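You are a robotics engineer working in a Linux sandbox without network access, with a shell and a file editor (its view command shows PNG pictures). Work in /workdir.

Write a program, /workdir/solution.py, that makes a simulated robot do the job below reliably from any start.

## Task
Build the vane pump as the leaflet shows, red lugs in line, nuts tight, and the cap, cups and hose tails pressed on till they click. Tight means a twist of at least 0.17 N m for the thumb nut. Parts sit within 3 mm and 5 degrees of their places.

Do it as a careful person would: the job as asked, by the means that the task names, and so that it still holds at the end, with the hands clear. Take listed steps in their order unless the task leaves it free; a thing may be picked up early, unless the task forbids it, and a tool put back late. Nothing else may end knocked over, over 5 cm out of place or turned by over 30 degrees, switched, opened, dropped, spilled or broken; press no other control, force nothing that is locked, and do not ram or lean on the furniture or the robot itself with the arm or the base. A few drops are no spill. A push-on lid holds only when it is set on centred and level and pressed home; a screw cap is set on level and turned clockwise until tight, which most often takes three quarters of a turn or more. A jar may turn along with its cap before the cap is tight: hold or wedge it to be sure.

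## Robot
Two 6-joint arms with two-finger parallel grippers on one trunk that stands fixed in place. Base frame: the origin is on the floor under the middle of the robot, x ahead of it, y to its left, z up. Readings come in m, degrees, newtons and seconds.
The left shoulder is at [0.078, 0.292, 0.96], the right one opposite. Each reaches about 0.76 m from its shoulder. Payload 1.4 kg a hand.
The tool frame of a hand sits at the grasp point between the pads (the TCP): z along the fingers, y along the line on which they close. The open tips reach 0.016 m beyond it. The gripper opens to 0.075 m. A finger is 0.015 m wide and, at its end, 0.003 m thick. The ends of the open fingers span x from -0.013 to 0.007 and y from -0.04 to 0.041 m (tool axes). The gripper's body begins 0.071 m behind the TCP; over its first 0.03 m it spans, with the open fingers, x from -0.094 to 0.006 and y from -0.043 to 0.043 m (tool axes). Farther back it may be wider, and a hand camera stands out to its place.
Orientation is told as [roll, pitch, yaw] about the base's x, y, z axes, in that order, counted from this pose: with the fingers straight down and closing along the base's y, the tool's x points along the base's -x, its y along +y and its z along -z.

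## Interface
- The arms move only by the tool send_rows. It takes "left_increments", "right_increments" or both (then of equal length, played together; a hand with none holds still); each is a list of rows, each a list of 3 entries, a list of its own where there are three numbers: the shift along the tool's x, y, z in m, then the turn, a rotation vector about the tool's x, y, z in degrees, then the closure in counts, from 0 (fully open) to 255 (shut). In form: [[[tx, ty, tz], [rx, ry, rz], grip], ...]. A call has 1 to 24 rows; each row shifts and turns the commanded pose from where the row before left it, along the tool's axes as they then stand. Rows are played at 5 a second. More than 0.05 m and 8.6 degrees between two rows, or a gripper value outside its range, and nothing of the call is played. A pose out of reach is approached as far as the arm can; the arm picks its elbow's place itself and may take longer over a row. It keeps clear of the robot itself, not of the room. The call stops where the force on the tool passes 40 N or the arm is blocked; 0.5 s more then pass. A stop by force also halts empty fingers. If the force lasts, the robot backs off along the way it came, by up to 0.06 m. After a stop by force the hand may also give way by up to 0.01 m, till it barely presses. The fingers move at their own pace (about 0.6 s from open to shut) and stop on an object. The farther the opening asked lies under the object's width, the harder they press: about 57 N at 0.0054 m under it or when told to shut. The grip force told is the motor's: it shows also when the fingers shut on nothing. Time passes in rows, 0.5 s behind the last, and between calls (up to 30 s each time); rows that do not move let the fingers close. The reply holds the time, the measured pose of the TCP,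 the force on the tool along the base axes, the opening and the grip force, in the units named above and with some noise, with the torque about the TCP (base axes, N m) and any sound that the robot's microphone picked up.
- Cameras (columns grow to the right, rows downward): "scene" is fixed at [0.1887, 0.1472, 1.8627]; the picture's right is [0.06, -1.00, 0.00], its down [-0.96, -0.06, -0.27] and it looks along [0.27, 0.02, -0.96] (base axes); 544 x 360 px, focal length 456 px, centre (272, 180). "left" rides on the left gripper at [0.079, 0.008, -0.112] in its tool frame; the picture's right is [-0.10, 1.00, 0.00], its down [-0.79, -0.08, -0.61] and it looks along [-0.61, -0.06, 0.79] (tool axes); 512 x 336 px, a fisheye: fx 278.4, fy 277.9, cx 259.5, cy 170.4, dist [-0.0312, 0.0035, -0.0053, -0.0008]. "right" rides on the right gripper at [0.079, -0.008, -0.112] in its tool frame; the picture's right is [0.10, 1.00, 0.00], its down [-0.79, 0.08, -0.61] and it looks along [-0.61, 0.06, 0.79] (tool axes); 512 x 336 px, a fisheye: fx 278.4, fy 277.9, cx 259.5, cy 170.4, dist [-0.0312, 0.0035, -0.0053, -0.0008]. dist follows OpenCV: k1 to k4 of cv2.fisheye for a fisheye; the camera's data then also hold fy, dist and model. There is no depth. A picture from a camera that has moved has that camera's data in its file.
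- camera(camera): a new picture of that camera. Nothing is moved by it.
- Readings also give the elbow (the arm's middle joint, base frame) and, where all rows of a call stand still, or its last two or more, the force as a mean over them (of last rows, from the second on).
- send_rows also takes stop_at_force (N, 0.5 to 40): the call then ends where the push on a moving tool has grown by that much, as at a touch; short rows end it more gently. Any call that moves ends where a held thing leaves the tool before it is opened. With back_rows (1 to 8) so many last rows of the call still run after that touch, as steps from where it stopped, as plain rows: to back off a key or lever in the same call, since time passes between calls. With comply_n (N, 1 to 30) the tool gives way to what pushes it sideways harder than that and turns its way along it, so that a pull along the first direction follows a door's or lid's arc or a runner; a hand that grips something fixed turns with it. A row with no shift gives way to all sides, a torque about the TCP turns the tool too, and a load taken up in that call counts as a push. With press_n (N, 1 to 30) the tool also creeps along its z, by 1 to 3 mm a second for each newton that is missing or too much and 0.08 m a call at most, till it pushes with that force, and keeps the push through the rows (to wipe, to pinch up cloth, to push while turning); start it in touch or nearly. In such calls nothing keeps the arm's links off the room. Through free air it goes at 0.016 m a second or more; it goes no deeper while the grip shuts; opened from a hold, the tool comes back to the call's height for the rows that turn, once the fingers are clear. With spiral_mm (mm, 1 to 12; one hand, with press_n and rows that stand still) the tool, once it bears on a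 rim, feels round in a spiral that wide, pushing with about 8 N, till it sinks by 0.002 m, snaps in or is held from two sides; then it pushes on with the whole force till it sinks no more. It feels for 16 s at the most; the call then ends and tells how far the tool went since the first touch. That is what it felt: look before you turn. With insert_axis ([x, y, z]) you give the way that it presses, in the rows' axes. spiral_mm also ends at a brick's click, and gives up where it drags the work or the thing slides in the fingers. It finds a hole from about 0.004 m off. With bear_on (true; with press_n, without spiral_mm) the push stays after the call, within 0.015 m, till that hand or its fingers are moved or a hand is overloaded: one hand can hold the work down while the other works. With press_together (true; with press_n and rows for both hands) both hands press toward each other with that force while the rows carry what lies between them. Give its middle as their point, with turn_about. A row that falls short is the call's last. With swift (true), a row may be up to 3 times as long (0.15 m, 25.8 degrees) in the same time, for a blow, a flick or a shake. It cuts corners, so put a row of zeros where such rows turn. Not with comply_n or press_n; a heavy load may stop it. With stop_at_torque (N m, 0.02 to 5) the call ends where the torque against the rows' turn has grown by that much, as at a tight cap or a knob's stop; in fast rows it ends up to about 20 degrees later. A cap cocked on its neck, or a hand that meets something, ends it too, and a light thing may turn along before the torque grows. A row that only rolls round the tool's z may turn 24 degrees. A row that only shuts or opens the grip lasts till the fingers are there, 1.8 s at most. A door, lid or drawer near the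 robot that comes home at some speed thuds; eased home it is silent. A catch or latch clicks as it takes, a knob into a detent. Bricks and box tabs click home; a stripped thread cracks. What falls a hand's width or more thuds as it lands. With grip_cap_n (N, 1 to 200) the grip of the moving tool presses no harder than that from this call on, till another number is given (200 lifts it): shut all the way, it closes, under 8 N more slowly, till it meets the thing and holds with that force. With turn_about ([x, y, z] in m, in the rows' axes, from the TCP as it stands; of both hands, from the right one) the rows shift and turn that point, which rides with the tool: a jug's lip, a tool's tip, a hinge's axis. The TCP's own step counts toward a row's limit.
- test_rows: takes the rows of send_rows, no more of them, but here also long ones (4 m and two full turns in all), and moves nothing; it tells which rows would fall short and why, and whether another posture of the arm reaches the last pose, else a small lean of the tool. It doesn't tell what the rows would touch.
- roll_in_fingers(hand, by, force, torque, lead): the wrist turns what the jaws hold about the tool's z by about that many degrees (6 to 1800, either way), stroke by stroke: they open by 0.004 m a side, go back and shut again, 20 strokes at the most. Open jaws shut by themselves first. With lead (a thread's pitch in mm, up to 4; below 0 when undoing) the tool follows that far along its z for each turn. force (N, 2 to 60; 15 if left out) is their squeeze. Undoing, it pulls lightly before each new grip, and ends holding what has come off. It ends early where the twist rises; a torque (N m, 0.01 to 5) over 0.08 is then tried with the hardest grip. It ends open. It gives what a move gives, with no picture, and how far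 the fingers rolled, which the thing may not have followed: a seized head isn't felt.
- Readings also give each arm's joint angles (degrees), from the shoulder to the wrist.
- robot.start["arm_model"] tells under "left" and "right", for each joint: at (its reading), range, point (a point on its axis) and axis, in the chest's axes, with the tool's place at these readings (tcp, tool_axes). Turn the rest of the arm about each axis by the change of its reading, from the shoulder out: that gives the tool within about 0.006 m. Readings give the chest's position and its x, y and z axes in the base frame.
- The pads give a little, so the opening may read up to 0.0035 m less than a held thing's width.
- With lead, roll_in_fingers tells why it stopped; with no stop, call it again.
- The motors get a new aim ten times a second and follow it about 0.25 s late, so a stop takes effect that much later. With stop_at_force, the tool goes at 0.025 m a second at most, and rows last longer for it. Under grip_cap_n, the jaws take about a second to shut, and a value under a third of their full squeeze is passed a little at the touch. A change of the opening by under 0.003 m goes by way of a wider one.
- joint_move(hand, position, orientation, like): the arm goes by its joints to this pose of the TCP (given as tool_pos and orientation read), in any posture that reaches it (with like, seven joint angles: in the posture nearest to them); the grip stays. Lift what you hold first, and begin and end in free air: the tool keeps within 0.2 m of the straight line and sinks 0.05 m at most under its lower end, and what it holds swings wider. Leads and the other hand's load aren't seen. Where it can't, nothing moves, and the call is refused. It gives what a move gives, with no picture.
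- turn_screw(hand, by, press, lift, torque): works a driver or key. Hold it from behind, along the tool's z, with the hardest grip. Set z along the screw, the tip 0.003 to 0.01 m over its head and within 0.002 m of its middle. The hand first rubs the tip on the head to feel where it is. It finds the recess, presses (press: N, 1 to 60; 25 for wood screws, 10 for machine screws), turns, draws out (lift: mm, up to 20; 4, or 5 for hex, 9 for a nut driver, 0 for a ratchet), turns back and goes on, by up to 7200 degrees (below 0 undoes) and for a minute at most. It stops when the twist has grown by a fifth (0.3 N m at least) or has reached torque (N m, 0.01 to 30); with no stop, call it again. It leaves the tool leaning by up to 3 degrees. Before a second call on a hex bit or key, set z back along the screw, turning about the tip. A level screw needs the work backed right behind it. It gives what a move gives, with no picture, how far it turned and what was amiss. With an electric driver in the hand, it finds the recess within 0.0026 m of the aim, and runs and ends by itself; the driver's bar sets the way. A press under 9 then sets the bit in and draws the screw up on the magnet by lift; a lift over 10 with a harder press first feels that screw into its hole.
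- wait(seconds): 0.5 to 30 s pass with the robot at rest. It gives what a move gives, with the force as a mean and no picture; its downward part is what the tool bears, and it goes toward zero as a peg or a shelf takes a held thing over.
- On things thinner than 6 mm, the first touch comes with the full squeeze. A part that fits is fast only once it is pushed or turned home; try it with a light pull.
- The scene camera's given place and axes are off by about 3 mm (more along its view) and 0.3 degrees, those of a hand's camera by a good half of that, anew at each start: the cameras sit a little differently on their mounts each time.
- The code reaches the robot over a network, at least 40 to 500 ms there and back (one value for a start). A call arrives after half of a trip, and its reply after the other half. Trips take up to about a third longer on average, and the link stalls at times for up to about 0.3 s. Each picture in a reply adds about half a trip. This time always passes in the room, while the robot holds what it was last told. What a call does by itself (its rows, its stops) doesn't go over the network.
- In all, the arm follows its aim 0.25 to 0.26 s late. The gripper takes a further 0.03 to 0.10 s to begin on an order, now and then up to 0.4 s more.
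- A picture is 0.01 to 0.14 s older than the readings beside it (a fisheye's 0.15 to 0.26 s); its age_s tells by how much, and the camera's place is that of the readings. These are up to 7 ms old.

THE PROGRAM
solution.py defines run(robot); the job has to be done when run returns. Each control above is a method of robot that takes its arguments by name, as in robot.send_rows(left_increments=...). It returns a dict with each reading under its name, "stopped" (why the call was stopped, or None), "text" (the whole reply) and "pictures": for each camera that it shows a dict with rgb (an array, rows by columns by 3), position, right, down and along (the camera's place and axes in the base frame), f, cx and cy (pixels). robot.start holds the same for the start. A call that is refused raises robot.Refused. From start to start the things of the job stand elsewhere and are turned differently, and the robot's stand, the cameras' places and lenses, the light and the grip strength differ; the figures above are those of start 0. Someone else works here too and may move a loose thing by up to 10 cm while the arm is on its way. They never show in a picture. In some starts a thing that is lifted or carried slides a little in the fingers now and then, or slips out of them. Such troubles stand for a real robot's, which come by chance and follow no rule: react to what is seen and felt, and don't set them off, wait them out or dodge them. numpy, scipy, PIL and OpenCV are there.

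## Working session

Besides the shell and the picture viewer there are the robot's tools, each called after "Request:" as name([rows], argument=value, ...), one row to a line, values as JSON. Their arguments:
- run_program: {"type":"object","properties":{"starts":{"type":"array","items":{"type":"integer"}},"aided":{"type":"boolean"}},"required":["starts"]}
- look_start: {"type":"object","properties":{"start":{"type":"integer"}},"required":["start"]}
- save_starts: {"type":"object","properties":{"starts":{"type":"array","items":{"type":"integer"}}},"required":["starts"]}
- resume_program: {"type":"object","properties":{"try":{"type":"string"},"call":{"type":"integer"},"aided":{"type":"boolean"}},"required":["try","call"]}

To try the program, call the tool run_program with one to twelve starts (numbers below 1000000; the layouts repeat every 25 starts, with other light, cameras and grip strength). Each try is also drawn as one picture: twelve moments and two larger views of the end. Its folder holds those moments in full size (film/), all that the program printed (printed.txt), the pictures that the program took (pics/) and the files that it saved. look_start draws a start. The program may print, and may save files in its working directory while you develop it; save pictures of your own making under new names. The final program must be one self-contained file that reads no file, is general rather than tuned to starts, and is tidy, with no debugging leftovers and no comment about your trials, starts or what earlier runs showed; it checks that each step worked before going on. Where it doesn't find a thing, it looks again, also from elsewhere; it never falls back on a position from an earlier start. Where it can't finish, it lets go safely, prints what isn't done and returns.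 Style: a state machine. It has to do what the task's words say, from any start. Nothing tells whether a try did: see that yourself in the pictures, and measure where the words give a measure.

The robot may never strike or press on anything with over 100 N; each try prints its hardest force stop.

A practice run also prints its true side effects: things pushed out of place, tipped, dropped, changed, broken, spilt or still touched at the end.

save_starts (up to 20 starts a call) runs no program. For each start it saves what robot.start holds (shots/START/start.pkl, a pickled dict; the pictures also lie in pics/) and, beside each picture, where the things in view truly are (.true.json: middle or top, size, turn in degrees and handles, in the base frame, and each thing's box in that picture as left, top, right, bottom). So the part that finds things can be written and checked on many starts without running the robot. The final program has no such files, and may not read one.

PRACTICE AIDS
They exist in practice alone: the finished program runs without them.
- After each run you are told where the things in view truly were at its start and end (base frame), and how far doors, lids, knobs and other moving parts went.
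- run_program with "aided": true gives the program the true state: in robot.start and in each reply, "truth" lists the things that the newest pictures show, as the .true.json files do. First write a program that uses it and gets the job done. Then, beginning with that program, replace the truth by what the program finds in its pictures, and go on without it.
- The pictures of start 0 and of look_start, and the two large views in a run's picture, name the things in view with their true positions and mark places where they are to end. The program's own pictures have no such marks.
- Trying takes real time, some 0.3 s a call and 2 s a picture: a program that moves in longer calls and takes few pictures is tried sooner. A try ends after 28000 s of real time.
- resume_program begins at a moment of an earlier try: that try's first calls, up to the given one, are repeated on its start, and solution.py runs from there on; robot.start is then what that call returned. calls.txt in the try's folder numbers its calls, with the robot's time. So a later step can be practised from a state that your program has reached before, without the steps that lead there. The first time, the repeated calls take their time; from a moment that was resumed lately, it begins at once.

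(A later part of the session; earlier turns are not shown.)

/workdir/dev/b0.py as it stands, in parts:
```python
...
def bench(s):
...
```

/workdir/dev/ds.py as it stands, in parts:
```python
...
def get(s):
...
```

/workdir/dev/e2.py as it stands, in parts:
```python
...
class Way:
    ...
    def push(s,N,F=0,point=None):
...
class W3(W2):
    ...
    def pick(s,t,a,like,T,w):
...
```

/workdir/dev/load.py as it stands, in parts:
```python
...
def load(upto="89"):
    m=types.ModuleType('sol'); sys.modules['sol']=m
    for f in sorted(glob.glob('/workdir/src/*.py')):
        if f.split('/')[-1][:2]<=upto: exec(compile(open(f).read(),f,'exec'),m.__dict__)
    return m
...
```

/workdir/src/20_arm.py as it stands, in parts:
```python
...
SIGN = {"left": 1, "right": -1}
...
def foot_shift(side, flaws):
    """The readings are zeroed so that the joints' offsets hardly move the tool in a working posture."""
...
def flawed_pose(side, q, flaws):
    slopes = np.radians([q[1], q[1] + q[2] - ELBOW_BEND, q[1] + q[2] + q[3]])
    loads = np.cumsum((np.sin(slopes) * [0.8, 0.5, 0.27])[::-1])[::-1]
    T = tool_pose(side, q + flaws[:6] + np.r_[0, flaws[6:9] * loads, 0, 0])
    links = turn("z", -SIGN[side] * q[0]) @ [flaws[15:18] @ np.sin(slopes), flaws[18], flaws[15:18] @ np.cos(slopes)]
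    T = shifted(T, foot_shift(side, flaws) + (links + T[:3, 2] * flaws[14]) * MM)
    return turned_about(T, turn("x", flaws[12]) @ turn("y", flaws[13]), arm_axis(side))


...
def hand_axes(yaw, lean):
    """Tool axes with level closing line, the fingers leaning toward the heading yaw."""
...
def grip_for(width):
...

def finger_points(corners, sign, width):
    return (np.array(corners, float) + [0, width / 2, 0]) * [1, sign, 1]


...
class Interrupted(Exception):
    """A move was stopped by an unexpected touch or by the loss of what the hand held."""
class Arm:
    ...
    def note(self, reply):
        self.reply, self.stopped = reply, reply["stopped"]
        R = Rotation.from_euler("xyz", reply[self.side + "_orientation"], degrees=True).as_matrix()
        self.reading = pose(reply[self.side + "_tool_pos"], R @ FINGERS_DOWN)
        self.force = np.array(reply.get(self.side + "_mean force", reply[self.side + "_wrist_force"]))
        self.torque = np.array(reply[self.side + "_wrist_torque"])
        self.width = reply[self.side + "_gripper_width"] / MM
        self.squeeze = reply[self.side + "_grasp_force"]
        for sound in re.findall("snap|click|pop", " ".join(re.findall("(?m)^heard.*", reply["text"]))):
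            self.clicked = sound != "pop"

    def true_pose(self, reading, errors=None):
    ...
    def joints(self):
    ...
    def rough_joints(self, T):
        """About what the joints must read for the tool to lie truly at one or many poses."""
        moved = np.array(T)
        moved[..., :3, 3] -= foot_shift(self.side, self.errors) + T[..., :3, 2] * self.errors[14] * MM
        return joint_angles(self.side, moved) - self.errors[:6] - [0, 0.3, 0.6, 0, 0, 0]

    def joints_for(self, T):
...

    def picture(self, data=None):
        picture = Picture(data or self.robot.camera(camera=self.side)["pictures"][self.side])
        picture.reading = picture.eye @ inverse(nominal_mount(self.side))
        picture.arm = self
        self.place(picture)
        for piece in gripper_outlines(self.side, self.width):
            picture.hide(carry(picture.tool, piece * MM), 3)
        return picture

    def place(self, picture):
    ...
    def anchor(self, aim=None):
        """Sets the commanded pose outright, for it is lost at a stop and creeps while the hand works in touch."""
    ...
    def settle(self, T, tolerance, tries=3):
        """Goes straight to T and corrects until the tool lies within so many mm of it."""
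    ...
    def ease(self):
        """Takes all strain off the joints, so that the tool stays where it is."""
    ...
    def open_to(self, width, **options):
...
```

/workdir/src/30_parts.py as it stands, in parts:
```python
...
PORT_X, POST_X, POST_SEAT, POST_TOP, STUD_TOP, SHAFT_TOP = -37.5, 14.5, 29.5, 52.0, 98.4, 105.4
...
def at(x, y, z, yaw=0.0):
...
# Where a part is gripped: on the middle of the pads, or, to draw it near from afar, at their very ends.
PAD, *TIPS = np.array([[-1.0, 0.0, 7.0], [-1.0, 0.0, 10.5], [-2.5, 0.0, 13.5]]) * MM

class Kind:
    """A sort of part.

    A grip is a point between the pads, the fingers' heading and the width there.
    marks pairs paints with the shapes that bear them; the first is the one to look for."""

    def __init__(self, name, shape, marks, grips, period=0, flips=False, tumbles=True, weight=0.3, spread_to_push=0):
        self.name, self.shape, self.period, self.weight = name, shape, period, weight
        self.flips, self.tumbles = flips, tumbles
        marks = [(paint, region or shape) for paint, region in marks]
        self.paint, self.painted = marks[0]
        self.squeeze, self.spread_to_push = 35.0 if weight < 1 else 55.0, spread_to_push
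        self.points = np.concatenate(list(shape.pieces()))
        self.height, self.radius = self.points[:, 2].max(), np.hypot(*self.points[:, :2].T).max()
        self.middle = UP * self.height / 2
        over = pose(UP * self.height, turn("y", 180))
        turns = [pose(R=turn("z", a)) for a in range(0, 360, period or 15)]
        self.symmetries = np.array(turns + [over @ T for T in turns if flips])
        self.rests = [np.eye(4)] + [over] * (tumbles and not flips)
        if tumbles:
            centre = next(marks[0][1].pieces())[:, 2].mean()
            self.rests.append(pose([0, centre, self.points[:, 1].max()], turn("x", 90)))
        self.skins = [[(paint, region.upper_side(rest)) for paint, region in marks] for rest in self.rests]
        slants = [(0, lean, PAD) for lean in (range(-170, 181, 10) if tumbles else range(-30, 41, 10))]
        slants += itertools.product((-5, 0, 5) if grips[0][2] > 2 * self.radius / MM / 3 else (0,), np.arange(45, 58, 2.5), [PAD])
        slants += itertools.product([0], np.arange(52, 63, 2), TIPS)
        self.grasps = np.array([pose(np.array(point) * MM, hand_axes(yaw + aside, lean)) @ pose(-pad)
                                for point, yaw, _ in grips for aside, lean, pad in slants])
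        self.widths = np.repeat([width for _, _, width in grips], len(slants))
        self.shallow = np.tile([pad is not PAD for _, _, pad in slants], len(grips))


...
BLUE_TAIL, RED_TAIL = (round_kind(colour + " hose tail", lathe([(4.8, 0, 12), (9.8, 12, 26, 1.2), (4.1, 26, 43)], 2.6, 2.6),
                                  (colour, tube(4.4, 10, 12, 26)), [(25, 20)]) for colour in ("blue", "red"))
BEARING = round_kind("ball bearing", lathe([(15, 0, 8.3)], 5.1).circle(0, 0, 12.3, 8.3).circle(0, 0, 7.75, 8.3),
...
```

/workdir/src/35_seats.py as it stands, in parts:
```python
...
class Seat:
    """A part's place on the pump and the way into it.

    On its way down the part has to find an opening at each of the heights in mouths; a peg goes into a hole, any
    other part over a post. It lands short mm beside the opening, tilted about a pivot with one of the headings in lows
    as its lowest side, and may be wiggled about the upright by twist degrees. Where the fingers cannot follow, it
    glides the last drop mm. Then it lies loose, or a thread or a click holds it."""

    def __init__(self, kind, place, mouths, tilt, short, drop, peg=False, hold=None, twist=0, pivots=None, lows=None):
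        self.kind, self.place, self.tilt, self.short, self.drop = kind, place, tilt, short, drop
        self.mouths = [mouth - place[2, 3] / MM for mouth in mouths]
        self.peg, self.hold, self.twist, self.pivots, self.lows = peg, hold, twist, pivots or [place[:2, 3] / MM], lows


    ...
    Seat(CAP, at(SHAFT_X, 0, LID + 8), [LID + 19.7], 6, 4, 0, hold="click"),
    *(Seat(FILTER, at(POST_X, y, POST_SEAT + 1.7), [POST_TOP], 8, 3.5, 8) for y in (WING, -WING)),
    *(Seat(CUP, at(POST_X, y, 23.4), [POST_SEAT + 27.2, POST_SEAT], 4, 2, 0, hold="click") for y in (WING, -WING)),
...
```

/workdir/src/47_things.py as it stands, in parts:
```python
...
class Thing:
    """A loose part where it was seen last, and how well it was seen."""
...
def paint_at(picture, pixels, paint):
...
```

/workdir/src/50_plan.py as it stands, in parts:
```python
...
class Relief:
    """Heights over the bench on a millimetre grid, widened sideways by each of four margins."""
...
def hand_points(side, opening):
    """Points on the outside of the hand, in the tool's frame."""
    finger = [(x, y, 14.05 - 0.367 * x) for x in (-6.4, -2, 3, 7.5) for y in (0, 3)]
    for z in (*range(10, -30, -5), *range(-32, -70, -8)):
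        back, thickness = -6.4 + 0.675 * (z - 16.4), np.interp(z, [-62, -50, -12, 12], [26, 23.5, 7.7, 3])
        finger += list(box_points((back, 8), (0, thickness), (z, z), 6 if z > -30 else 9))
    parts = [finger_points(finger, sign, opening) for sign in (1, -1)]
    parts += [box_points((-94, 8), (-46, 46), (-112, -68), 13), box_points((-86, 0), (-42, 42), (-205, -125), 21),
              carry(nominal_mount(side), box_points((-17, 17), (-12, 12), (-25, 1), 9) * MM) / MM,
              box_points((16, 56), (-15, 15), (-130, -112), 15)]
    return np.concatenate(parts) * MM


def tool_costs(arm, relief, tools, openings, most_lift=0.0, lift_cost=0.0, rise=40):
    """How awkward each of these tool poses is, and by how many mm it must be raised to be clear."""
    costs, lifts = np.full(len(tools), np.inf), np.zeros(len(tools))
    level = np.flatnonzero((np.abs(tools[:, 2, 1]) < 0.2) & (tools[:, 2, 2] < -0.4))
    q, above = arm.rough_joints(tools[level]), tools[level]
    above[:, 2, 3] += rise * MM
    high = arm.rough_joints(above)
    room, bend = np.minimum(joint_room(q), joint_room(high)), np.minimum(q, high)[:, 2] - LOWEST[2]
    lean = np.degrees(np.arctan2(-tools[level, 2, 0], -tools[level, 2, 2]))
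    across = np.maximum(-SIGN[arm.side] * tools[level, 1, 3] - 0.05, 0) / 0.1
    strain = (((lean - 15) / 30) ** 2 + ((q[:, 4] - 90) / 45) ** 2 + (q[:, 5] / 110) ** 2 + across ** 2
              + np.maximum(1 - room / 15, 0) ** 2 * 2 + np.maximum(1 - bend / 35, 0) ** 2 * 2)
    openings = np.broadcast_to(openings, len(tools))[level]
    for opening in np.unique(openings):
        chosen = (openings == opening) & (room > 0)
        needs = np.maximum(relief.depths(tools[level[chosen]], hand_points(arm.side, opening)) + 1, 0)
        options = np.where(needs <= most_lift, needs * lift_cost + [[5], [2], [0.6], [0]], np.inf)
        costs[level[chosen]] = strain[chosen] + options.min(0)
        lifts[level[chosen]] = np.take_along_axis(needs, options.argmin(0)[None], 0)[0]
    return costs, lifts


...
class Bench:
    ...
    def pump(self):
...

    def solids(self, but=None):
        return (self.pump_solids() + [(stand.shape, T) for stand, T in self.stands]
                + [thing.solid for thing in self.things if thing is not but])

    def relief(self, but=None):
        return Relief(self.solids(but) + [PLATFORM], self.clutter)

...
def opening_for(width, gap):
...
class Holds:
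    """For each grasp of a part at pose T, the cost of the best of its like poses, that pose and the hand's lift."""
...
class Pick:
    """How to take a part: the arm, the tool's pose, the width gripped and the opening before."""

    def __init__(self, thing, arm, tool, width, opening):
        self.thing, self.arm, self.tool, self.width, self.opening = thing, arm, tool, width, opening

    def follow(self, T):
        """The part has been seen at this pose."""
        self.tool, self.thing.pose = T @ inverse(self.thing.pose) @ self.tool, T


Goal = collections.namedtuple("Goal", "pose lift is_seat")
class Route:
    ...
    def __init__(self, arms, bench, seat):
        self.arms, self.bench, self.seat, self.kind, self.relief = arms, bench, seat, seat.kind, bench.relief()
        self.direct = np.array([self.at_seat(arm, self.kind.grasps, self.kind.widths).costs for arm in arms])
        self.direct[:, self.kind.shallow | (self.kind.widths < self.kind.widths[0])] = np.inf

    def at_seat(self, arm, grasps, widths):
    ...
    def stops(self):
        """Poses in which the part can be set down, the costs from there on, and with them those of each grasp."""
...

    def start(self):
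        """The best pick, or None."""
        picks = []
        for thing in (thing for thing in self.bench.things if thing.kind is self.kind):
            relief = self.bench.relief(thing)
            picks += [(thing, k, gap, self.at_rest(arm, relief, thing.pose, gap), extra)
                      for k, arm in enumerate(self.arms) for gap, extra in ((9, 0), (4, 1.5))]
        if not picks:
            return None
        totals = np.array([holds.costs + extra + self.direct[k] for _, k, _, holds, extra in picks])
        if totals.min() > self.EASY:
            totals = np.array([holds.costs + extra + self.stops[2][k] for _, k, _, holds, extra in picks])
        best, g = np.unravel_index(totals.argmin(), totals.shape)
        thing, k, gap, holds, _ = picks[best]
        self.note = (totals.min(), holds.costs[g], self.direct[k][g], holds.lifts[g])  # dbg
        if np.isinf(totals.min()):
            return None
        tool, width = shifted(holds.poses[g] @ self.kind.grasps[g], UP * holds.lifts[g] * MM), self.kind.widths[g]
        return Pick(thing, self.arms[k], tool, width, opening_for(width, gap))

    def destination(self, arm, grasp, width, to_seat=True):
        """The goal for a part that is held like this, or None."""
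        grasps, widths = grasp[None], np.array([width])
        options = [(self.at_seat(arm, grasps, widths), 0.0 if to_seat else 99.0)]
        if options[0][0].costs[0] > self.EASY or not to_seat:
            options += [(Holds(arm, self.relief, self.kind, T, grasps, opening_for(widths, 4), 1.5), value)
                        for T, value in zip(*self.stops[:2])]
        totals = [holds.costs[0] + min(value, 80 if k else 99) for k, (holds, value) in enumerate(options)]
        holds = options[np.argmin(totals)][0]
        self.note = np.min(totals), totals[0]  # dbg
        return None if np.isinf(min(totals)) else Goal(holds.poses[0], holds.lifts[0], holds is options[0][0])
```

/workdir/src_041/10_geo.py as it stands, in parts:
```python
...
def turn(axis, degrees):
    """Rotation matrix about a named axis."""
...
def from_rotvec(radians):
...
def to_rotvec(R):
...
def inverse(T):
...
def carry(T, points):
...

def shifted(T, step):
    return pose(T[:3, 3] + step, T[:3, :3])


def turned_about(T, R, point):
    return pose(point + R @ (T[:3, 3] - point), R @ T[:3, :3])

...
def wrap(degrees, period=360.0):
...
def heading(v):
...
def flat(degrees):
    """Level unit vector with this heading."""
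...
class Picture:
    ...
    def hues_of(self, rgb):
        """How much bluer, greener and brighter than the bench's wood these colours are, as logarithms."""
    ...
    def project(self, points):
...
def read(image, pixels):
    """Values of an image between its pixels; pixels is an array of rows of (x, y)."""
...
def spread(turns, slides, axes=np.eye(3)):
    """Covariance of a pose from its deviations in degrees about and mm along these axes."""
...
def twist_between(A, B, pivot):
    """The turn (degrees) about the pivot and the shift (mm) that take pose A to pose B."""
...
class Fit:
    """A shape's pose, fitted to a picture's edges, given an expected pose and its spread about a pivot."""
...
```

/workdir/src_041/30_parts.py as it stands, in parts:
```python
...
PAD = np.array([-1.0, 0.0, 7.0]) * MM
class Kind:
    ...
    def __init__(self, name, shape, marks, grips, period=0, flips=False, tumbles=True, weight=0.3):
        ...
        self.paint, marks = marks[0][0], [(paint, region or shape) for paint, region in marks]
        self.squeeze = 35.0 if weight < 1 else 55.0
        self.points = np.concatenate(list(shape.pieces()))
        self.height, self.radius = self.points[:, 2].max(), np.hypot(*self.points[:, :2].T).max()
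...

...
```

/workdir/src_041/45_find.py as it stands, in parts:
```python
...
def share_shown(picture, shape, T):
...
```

```bash
cd /workdir/dev && cat > a5.py <<'EOF'
from ds import *
np.set_printoptions(precision=2)
KINDS={s.kind.name:s.kind for s in SEATS}
for s in range(0,25,2):
    D=get(s); L=pickle.load(open('../v/things%d.pkl'%s,'rb'))[0]; out=[]
    for n,T in L:
        if n not in ('red hose tail','blue hose tail'): continue
        k=KINDS[n]; t=Thing(k,T)
        p=min([p for p in D['pics'] if share_shown(p,k.shape,T)>.9],key=lambda p:math.dist(p.eye[:3,3],T[:3,3]))
        e=carry(inverse(T),p.eye[:3,3]); side=np.array([flat(heading(e)+a)*.0098+UP*z for a in range(-40,41,20) for z in (.015,.018,.021)])
        for x in (k.skins[t.rest][0][1],side):
            px=p.project(carry(T,x)); out.append('%s %.2f'%(np.median(p.hues_of(read(p.rgb,px[None]))[0],0),paint_at(p,px,k.paint)))
    print(s,' '.join(out))
EOF
python a5.py
```

```text
0 [ 0.96 -0.14 -0.52] 0.56 [ 0.63 -0.14 -0.86] 0.40 [-0.64 -0.15 -0.65] 0.33 [-0.89 -0.34 -1.16] 0.63
2 [ 0.53 -0.15 -0.42] 0.42 [ 0.95 -0.16 -0.78] 0.77 [-0.4  -0.24 -0.51] 0.48 [-0.77 -0.27 -1.21] 0.48
4 [ 1.34 -0.13 -0.56] 0.84 [ 1.34 -0.14 -0.55] 0.83 [-0.7  -0.32 -0.97] 0.54 [-0.72 -0.27 -1.04] 0.48
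6 [ 1.09 -0.15 -0.66] 0.55 [ 1.03 -0.17 -0.94] 0.69 [-0.62 -0.13 -0.69] 0.31 [-0.64 -0.33 -0.94] 0.62
8 [ 1.15 -0.12 -0.62] 0.56 [ 0.96 -0.17 -1.06] 0.45 [-0.66 -0.38 -0.75] 0.51 [-0.78 -0.33 -1.03] 0.85
10 [ 0.98 -0.14 -0.5 ] 0.58 [ 0.83 -0.18 -0.77] 0.63 [-0.52 -0.34 -0.77] 0.53 [-0.36 -0.14 -0.66] 0.16
12 [ 0.64 -0.13 -0.56] 0.48 [ 0.36 -0.12 -0.85] 0.24 [-0.43 -0.29 -0.73] 0.50 [-0.18 -0.06 -0.53] 0.05
14 [ 1.15 -0.12 -0.51] 0.58 [ 0.89 -0.17 -0.69] 0.82 [-0.56 -0.2  -0.66] 0.45 [-0.28 -0.06 -0.48] 0.14
16 [ 1.05 -0.11 -0.41] 0.55 [ 0.95 -0.15 -0.59] 0.86 [-0.69 -0.3  -0.88] 0.46 [-0.84 -0.34 -1.26] 0.72
18 [ 0.6  -0.14 -0.81] 0.40 [ 1.21 -0.15 -1.  ] 0.81 [-0.66 -0.09 -0.91] 0.28 [-0.57 -0.39 -0.94] 0.84
20 [ 0.76 -0.15 -0.63] 0.48 [-0.07 -0.01 -0.52] 0.00 [-0.75 -0.34 -0.83] 0.55 [-0.73 -0.17 -1.07] 0.23
22 [ 0.75 -0.16 -0.42] 0.57 [ 1.   -0.19 -0.43] 0.86 [-0.66 -0.23 -0.84] 0.44 [-0.79 -0.39 -1.06] 0.74
24 [ 0.92 -0.14 -0.65] 0.52 [ 0.88 -0.16 -1.12] 0.40 [-0.6  -0.31 -0.9 ] 0.48 [-0.67 -0.23 -1.07] 0.48
```

```bash
cd /workdir && cat > src/60_hand.py <<'EOF'


# ---------------------------------------------------------------- a part in the fingers

class Load:
    """A part between an arm's fingers; place is its pose in the tool's frame."""

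    def __init__(self, pick):
        """The pads have just closed, and have corrected all of the hand's miss that they can."""
        self.arm, self.kind, self.width, self.makeshift = pick.arm, pick.thing.kind, pick.width, pick.makeshift
        miss = inverse(self.arm.pose) @ pick.tool
        left = pose(miss[:3, 3] * [1, 0, 1], from_rotvec(to_rotvec(miss[:3, :3]) * [0, 1, 0]))
        self.place = self.first_place = left @ inverse(pick.tool) @ pick.thing.pose

    @property
    def pose(self):
        return self.arm.pose @ self.place

    @property
    def firm(self):
        return abs(self.arm.width - self.width) < 2.8 and self.arm.squeeze > 5

    @property
    def slide(self):
        """How many mm it has moved between the pads."""
        return math.dist(carry(self.place @ inverse(self.first_place), PAD), PAD) / MM

    def tool_for(self, T):
        return T @ inverse(self.place)

    def bear(self):
        self.arm.weight, self.arm.load_point = self.kind.weight, carry(self.place, self.kind.middle)

    def let_go(self, relief):
        """Opens the fingers as wide as is useful and as there is room for."""
        arm, arm.weight = self.arm, 0.0
        arm.ease()
        openings = opening_for(self.width, np.array([2.5, 4, 5.5, 7]))
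        depths = [relief.depths(arm.pose[None], hand_points(arm.side, opening))[1, 0] for opening in openings]
        arm.open_to(max(opening for opening, depth in zip(openings, depths) if depth <= max(depths[0] + 0.5, 0)))

    def measure(self, picture):
        """Sees how the part lies in the fingers, also if it has slid or swung there."""
        expected, pivot, axes = picture.tool @ self.place, carry(picture.tool, PAD), picture.tool[:3, :3]
        yaw, shape = 2 if self.kind.period else 0.5, self.kind.shape
        fit = Fit(picture, shape, expected, spread([0.5, 0.8, yaw], [1, 0.4, 1], axes), pivot)
        slid = max((Fit(picture, shape, shifted(expected, -UP * slide * MM), spread([0.7, 4, yaw], [1.5, 0.4, 1.5], axes),
                        pivot, reach=6) for slide in range(-3, 16, 3)), key=lambda each: each.support)
        dbg("   held", *(f"{f.support:.2f}/{f.seen:.0f} {np.kron(np.eye(2), axes.T) @ twist_between(expected, f.pose, pivot)}" for f in (fit, slid)))
        if slid.support > max(fit.support + 0.12, 0.45):
            fit = slid
        self.place = inverse(picture.tool) @ fit.pose


# ---------------------------------------------------------------- working a part into its seat

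class Touch:
    """Moves the hand in touch with a part on the pump.

    Its poses are told from the one that it has with the part seated: mm along three axes of which the last points up,
    then degrees of tilt, yaw and roll about the pivot."""

    def __init__(self, arm, seated, pivot, ahead):
        self.arm, self.seated, self.pivot = arm, seated, pivot
        self.axes = np.stack([ahead, np.cross(UP, ahead), UP], 1)

    def tool(self, x, y, z, tilt=0.0, yaw=0.0, roll=0.0):
        R = from_rotvec(self.axes @ np.radians([roll, tilt, 0])) @ turn("z", yaw)
        return shifted(turned_about(self.seated, R, self.pivot), self.axes @ [x, y, z] * MM)

    @property
    def now(self):
        twist = twist_between(self.seated, self.arm.pose, self.pivot)
        return np.r_[twist[3:] @ self.axes, (twist[:3] @ self.axes)[[1, 2, 0]]]

    def check(self):
        if self.arm.stopped:
            raise Interrupted(self.arm.stopped)

    def follow(self, poses, down=0.0, ahead=0.0, across=0.0, point=None):
        """Goes through these poses, pushing the part with so many newtons in all of them or in each."""
        forces = np.stack(np.broadcast_arrays(ahead, across, np.negative(down), np.zeros(len(poses)))[:3], 1) @ self.axes.T
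        lever = (self.pivot if point is None else point) - self.seated[:3, 3]
        self.arm.reach([self.arm.joints_for(self.tool(*each)) for each in poses], 0, pushes=np.c_[np.cross(lever, forces), forces])
        self.check()

    def press(self, forces, rock):
        """Presses ever harder, rocking by so many degrees, till the part clicks."""
        for newtons in forces:
            if self.arm.clicked:
                break
            x, y, z = self.now[:3]
            self.follow([(x, y, z, rock * tilt, 0, rock * roll) for tilt, roll in ((0, 0), (1, 0), (0, 1), (-1, 0), (0, -1), (0, 0))],
                        newtons)
            dbg("   press", newtons, self.now, self.arm.force, self.arm.clicked)
        x, y, z = self.now[:3]
        self.follow([(x, y, z + 1)] * 3, [5, 3, 1.5])


class Insertion(Touch):
    """Guides a held part into its seat by feel; the first of its axes points to the part's low side."""

    TOUCH = 3.0

    def __init__(self, load, seat, goal, pivot, low):
        super().__init__(load.arm, load.tool_for(goal), pivot, low)
        self.load, self.seat, self.goal = load, seat, goal
        self.sense, self.early = 1 if seat.peg else -1, 0.0

    @classmethod
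    def easiest(cls, load, seat, pump, goal, relief, rank=0):
        """The way in that leaves the hand most room; the low side had best face the arm."""
        arm, ways = load.arm, []
        facing = 180 - SIGN[arm.side] * arm.joints_for(load.tool_for(goal))[0]
        lows = [heading(pump[:, 0]) + low for low in seat.lows] if seat.lows else facing + np.arange(0, 360, 45)
        for low, pivot in zip(lows, itertools.cycle(seat.pivots)):
            way = cls(load, seat, goal, carry(pump, [*np.multiply(pivot, MM), seat.place[2, 3]]), flat(low))
            tools = np.array([way.tool(x, 0, seat.mouths[0], seat.tilt) for x in (-4, 4)])
            cost = tool_costs(arm, relief, tools, round(arm.width), rise=12)[0].max()
            ways.append((min(cost, 99) + abs(wrap(low - facing)) / 120, way))
        ways.sort(key=lambda entry: entry[0])
        dbg("   way", [f"{c:.1f}@{wrap(heading(w.axes[:, 0]) - facing):.0f}" for c, w in ways[:3]], arm.joints.round())
        return ways[rank % 2 * (ways[1][0] < ways[0][0] + 4)][1]

    @property
    def height(self):
        """Of the part over its seat, in mm, going by where it was felt to meet the mouth."""
        return self.now[2] - self.early

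    def check(self):
        super().check()
        if not self.load.firm:
            raise Interrupted("the part has left the fingers")

    def land(self, x, y, z, free):
        """Sets the tilted part down at this place; in free air, the hand first corrects its miss."""
        tilt, start = self.seat.tilt, self.now
        rows = [(*start[:2], height) for height in np.arange(start[2] + 7, z + 11, 7)]
        rows += [(x, y, z + 12, tilt / 2), (x, y, z + 10, tilt), (x, y, z + 7, tilt), (x, y, z + 5, tilt)]
        if free:
            self.arm.reach([self.arm.joints_for(self.tool(*row)) for row in rows], 2)
            dbg("     hover", self.now[:3] - rows[-1][:3])
            if np.linalg.norm((self.now[:3] - rows[-1][:3]) * [1, 1, 0.6]) > 1.6:
                self.arm.settle(self.tool(*rows[-1]), 1.8, 2)
            rows = []
        rows += [(x, y, z + height, tilt) for height in (3, 1.5, 0, -1.2, -2.2, -1)]
        self.follow(rows, [0] * (len(rows) - 1) + [0.8 * self.TOUCH])

    def enter(self, mouth, aside):
        """Lands the tilted part short of the mouth, drags it till its low edge catches, and stands it up."""
        tilt, (dx, y), drag = self.seat.tilt, aside, self.sense * self.seat.drag * self.TOUCH
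        near, far = self.sense * (dx - self.seat.short), self.sense * (dx + min(self.seat.short, 3))
        dip = 4 * math.sin(math.radians(tilt))
        self.land(near, y, mouth + self.early + dip, mouth == self.seat.mouths[0])
        landed = self.now
        self.early = max(landed[2] - dip - mouth, -2.0)
        level = mouth + self.early + dip
        self.follow([(x, y, level, tilt) for x in np.linspace(near, far, 6)[1:]], self.TOUCH, drag * np.array([0.5, 0.8, 1, 1, 1]))
        if self.now[2] > level - 1.5 and self.sense * self.now[0] < dx + 1:
            dbg("     lags", self.now[:3] - [0, 0, mouth])
            self.follow([(far, y, level, tilt)] * 4, self.TOUCH, drag * np.array([1.2, 1.4, 1.6, 1.6]))
        caught = self.now
        if math.hypot(caught[0] - far, caught[1] - y) < 8:
            x, y, z = (far + caught[0]) / 2, (y + caught[1]) / 2, min(level - dip, caught[2])
            self.follow([(x * share, y, z, tilt * share) for share in (0.66, 0.33, 0)] + [(0, y, z - 1), (0, y, z - 2)],
                        self.TOUCH, drag * np.array([0.8, 0.6, 0.4, 0, 0]))
        dbg("   try", aside, landed[:3] - [0, 0, mouth], caught[:3] - [0, 0, mouth], self.now - [0, 0, mouth, 0, 0, 0])
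        return math.hypot(*self.now[:2]) < 7 and self.height < mouth - 2.5

    def sink(self, height, slack, tries=4):
        """Lowers the part to this height, rocking and turning it ever more where it sticks."""
        stuck, yaw, phases = 0, 0.0, np.arange(1, 9) * math.pi / 4
        while self.height > height + (slack if stuck else 1.5) and not self.arm.clicked:
            if stuck == tries:
                return False
            x, y, z = self.now[:3]
            rock, twist = 1 + 0.7 * stuck, self.seat.twist * (min(1 + 0.5 * stuck, 2) if stuck else 0.3)
            depths = np.maximum(z - np.arange(1, 9) * (0.5 if stuck else 1.5), height + self.early - 1)
            rows = [(x, y, depth, rock * math.cos(a) * (a < 6), yaw + twist * math.sin(a), rock * math.sin(a))
                    for depth, a in zip(depths, phases)]
            side = 1.5 * max(stuck - 1, 0) * (phases < 6)
            self.follow(rows, 4 + 1.5 * stuck, side * np.cos(2 * phases), side * np.sin(2 * phases), self.goal[:3, 3])
            dbg("   sink", self.now, "h %.1f" % self.height, self.arm.force)
            stuck, yaw = (stuck + 1, yaw) if self.now[2] > z - 1.5 else (0, self.now[4])
        return True

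    def start_thread(self):
        """Turns a nut that sits on the tip of its stud; whether it then stays there under a light pull."""
        x, y, z = self.now[:3]
        if math.hypot(x, y) > 7 or self.height < self.seat.mouths[0] - 7:
            return False
        self.follow([(x, y, z, 0, -yaw) for yaw in range(6, 61, 6)], 3)
        x, y, z, _, yaw, _ = self.now
        self.follow([(x, y, z + 2, 0, yaw)] * 3, [-2, -5, -5])
        dbg("   started", np.array([x, y, z - self.seat.mouths[0]]), "pull", self.now[:3] - [x, y, z], self.arm.force)
        return self.seat.mouths[0] - 7.5 < z - self.early and self.now[2] < z + 5.5

    def work_in(self, lift):
        """Whether the part could be brought as far down as the fingers can follow, which is lift mm over its seat."""
        seat = self.seat
        for mouth, below in zip(seat.mouths, [mouth + 6 for mouth in seat.mouths[1:]] + [lift]):
            for aside in ((0, 0), (-2, 0), (0, 2.5), (0, -2.5)):
                inside = self.arm.clicked or self.enter(mouth, aside)
                if seat.hold == "thread":
                    inside = self.start_thread()
                elif not inside and len(seat.pivots) > 1:
                    inside = self.sink(mouth - 8, 0, 2)
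                if inside:
                    break
            else:
                return False
            if seat.hold != "thread" and not self.sink(below, min(6.0 if lift > 5 or seat.hold else 3.0, (mouth - below) / 2)):
                return False
        return True

    def withdraw(self):
        x, y, z, _, yaw, _ = self.now
        self.follow([(x, y, height, 0, yaw) for height in np.arange(z, self.seat.mouths[0] + self.early + 20, 4)] or [self.now])


def fingertip_hold(arms, relief, kind, T):
    """The arm and the tool's pose that best bear with the fingertips on a part at pose T, or None."""
    top = carry(T, UP * kind.shoulder * MM)
    slants = list(itertools.product(range(-180, 180, 15), ((20, 0.5), (30, 6), (40, 6.5), (10, -5))))
    tools = np.array([pose(top, hand_axes(yaw, lean)) @ at(-x, 0, -finger_end(x)) for yaw, (lean, x) in slants])
    costs = np.array([tool_costs(arm, relief, shifted_all(tools, 3 * MM * UP), kind.spread_to_push)[0] for arm in arms])
    costs += [abs(lean - 20) / 5 for _, (lean, _) in slants]
    k, best = np.unravel_index(costs.argmin(), costs.shape)
    dbg("   fingertips", arms[k].side, slants[best], "%.1f" % costs.min())
    return None if np.isinf(costs.min()) else (arms[k], tools[best])


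class Spanner:
    """Runs a nut down its stud and tightens it, in strokes of the whole hand about the stud."""

    SEATED, TIGHT = 0.15, 0.3

    def __init__(self, arm, relief, foot):
        """foot is where the nut's foot lies once it is tight."""
        self.arm, self.foot, self.turned = arm, foot, 0.0
        yaws, options = np.arange(-150, 151, 5), []
        for lean in range(0, 56, 5):
            self.lean = lean
            costs = tool_costs(arm, relief, np.array([self.tool(yaw, 2) for yaw in yaws]), 30, rise=8)[0]
            options += [(costs[first:first + count].max() / 6 + 30 / count, lean, yaws[first], yaws[first + count - 1])
                        for count in range(7, 30, 2) for first in range(len(yaws) - count)]
        self.cost, self.lean, self.last, self.first = min(options)

    @property
    def height(self):
        return max(6.0 - self.turned / 360, 0.0)

    @property
    def yaw(self):
        return heading(np.cross(self.arm.pose[:3, 1], UP))

    def tool(self, yaw, height):
        return pose(self.foot + UP * (19 + height) * MM, hand_axes(yaw, self.lean)) @ pose(-PAD)

    def arc(self, start, end, pace):
        """Joint angles for a swing from one yaw to another, by so many degrees a row."""
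        yaws = np.linspace(start, end, math.ceil(abs(end - start) / pace) + 1)
        return [self.arm.joints_for(self.tool(yaw, self.height)) for yaw in yaws]

    def stroke(self, start, end, squeeze, pace, **options):
        """Grips the nut at one yaw and turns it toward another; tells the torque that it met."""
        arm = self.arm
        arm.reach(self.arc(self.yaw, start, 8), 2, grip_for(30), grip_first=True)
        opened = arm.miss(self.tool(start, self.height))  # dbg
        if np.linalg.norm(arm.miss(self.tool(start, self.height))) > 2.5:
            arm.anchor()
            arm.settle(self.tool(start, self.height), 2.5, 2)
        arm.reach(self.arc(start, end, pace)[1:], 1, 255, np.zeros(6), grip_first=True, grip_cap_n=squeeze, **options)
        torque = (arm.torque + np.cross(arm.pose[:3, 3] - self.foot, arm.force))[2]
        dbg("   stroke %.0f..%.0f" % (start, end), opened, arm.miss(self.tool(self.yaw, self.height)), "lag %.1f tq %.2f" % (self.yaw - end, torque), arm.force, "w %.1f %.0f" % (arm.width, arm.squeeze), "turned %.0f" % self.turned)
        if abs(arm.width - 21.3) > 2.5 and not arm.stopped:
            raise Interrupted("the nut is not between the fingers")
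        self.turned += start - self.yaw
        return self.SEATED if arm.stopped else torque

    def tighten(self):
        """Whether the nut ends tight; the fingers end open."""
        middle, torques = (self.first + self.last) / 2, []
        while self.turned < 3200 and len(torques) < 12 and not self.is_tight(torques):
            if torques and torques[-1] >= self.SEATED:
                torques.append(self.stroke(middle + 8, middle - 8, 48, 4))
            else:
                options = {"stop_at_torque": self.SEATED} if self.turned > 1500 else {}
                if self.stroke(self.first, self.last, 32, 8, **options) >= self.SEATED and self.turned > 1200:
                    torques.append(self.SEATED)
        self.arm.ease()
        self.arm.open_to(32)
        return self.is_tight(torques)

    def is_tight(self, torques):
        return max(torques, default=0) > self.TIGHT or sum(torque > 0.8 * self.TIGHT for torque in torques) > 2
EOF
python - <<'EOF'
import re
def sub(p,a,b):
    s=open(p).read(); assert s.count(a)==1,(p,a,s.count(a)); open(p,'w').write(s.replace(a,b))
P='/workdir/src/'
sub(P+'10_geo.py','''def shifted(T, step):
    return pose(T[:3, 3] + step, T[:3, :3])
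''','''def shifted(T, step):
    """One or many poses, moved by a step."""
    moved = np.array(T, float)
    moved[..., :3, 3] += step
    return moved
''')
sub(P+'60_hand.py','shifted_all(','shifted(')
sub(P+'50_plan.py','''    q, above = arm.rough_joints(tools[level]), tools[level]
    above[:, 2, 3] += rise * MM
    high = arm.rough_joints(above)
''','''    q, high = arm.rough_joints(tools[level]), arm.rough_joints(shifted(tools[level], UP * rise * MM))
''')
sub(P+'50_plan.py','(x, y, 14.05 - 0.367 * x)','(x, y, finger_end(x))')
sub(P+'20_arm.py','''def finger_points(''','''def finger_end(x):
    """How far the fingers reach beyond the TCP at this x, in mm; their slanted ends lie level at a lean of 20 degrees."""
    return 14.05 - 0.367 * x


def finger_points(''')
sub(P+'20_arm.py','''        moved = np.array(T)
        moved[..., :3, 3] -= foot_shift(self.side, self.errors) + T[..., :3, 2] * self.errors[14] * MM
''','''        moved = shifted(T, -foot_shift(self.side, self.errors) - T[..., :3, 2] * self.errors[14] * MM)
''')
sub(P+'20_arm.py','''        for sound in re.findall("snap|click|pop", " ".join(re.findall("(?m)^heard.*", reply["text"]))):
            self.clicked = sound != "pop"
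''','''        self.listen(reply)

    def listen(self, reply):
        for sound in re.findall("snap|click|pop", " ".join(re.findall("(?m)^heard.*", reply["text"]))):
            self.clicked = sound != "pop"
        return reply
''')
sub(P+'20_arm.py','''data or self.robot.camera(camera=self.side)["pictures"][self.side])''','''self.listen(self.robot.camera(camera=self.side))["pictures"][self.side])''')
sub(P+'20_arm.py','def picture(self, data=None):','def picture(self):')
# kinds
sub(P+'30_parts.py','weight=0.3, spread_to_push=0):','weight=0.3, push=(None, 0)):')
sub(P+'30_parts.py','''        self.squeeze, self.spread_to_push = 35.0 if weight < 1 else 55.0, spread_to_push
''','''        self.squeeze = 35.0 if weight < 1 else 55.0
''')
sub(P+'30_parts.py','''        self.middle = UP * self.height / 2
''','''        self.middle, self.shoulder, self.spread_to_push = UP * self.height / 2, push[0] or self.height / MM, push[1]
''')
sub(P+'30_parts.py','''the first is the one to look for."""''','''the first is the one to look for.
    push gives the height at which the fingertips can bear on it, if that is not its top, and their opening."""''')
s=open(P+'30_parts.py').read()
s=re.sub(r'spread_to_push=(\d+)',r'push=(None, \1)',s); s=s.replace('[(25, 20)]) for colour','[(25, 20)], push=(26, 11)) for colour')
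s=s.replace("[-2.5, 0.0, 13.5]]","[-2.5, 0.0, 13.5], [-4.5, 0.0, 15.5]]").replace("np.arange(52, 63, 2), TIPS)","(52, 54, 56, 57, 58, 59, 60, 61), TIPS)")
open(P+'30_parts.py','w').write(s)
sub(P+'35_seats.py','twist=0, pivots=None, lows=None):','twist=0, pivots=None, lows=None,\n                 drag=0.7):')
sub(P+'35_seats.py','self.drop = kind, place, tilt, short, drop\n','self.drop, self.drag = kind, place, tilt, short, drop, drag\n')
sub(P+'35_seats.py','[POST_TOP], 8, 3.5, 8)','[POST_TOP], 8, 3.5, 8, drag=1.0)')
sub(P+'35_seats.py','''    as its lowest side, and may be wiggled about the upright by twist degrees. Where the fingers cannot follow, it
    glides the last drop mm. Then it lies loose, or a thread or a click holds it."""''','''    as its lowest side, is drawn on with drag times its downward push, and may be wiggled about the upright by twist
    degrees. Where the fingers cannot follow, it glides the last drop mm. Then it lies loose, or a thread or a click
    holds it."""''')
# plan
sub(P+'50_plan.py','''    """How to take a part: the arm, the tool's pose, the width gripped and the opening before."""

    def __init__(self, thing, arm, tool, width, opening):
        self.thing, self.arm, self.tool, self.width, self.opening = thing, arm, tool, width, opening
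''','''    """How to take a part: the arm, the tool's pose, the width gripped and the opening before.

    A makeshift grip only serves to set the part down elsewhere."""

    def __init__(self, thing, arm, tool, width, opening, makeshift):
        self.thing, self.arm, self.tool, self.width, self.opening = thing, arm, tool, width, opening
        self.makeshift = makeshift
''')
sub(P+'50_plan.py','''        self.direct[:, self.kind.shallow | (self.kind.widths < self.kind.widths[0])] = np.inf
''','''        self.makeshift = self.kind.shallow | (self.kind.widths < self.kind.widths[0])
        self.direct[:, self.makeshift] = np.inf
''')
sub(P+'50_plan.py','''    def start(self):
        """The best pick, or None."""
        picks = []
        for thing in (thing for thing in self.bench.things if thing.kind is self.kind):
            relief = self.bench.relief(thing)
''','''    def start(self, things, *absent):
        """The best pick of one of these parts, were some others absent; or None."""
        picks = []
        for thing in things:
            relief = self.bench.relief(thing, *absent)
''')
sub(P+'50_plan.py','opening_for(width, gap))\n','opening_for(width, gap), self.makeshift[g])\n')
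s=open(P+'50_plan.py').read()
s=s[:s.index('    def destination(')]+'''    def destination(self, load, reluctance):
        """The goal for a held part, or None; reluctance is a cost for going straight to the seat."""
        arm, grasps, widths = load.arm, inverse(load.place)[None], np.array([load.width])
        seat = self.at_seat(arm, grasps, widths)
        options = [(seat.costs[0] + reluctance, seat)]
        for T, value in zip(*self.stops[:2]) if options[0][0] > self.EASY else ():
            holds = Holds(arm, self.relief, self.kind, T, grasps, opening_for(widths, 4), 1.5)
            options.append((holds.costs[0] + min(value, 80), holds))
        cost, holds = min(options, key=lambda option: option[0])
        self.note = cost, seat.costs[0]  # dbg
        return None if np.isinf(cost) else Goal(holds.poses[0], holds.lifts[0], holds is seat)
'''
s=s.replace('def solids(self, but=None):','def solids(self, *but):').replace('if thing is not but])','if thing not in but])').replace('def relief(self, but=None):\n        return Relief(self.solids(but) +','def relief(self, *but):\n        return Relief(self.solids(*but) +')
open(P+'50_plan.py','w').write(s)
EOF
grep -n "push=" src/30_parts.py
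```

```text
110:    def __init__(self, name, shape, marks, grips, period=0, flips=False, tumbles=True, weight=0.3, push=(None, 0)):
144:                    flips=True, push=(None, 10))
146:CUP = round_kind("filter cup", lathe([(17.4, 0, 41, 2.5)], 0, 14), ("orange", None), [(30, 35)], push=(None, 6))
148:                                  (colour, tube(4.4, 10, 12, 26)), [(25, 20)], push=(26, 11)) for colour in ("blue", "red"))
150:                     ("seal", tube(7.4, 12.6, 0, 8.6)), [(9, 30)], tumbles=False, push=(None, 16))
154:             [((0, 0, 23), yaw, 57) for yaw in range(0, 90, 15)], 90, tumbles=False, weight=4.7, push=(None, 30))
157:             for side in (90, -90)], 360, tumbles=False, weight=3.5, push=(None, 73))
160:             push=(None, 31))
```

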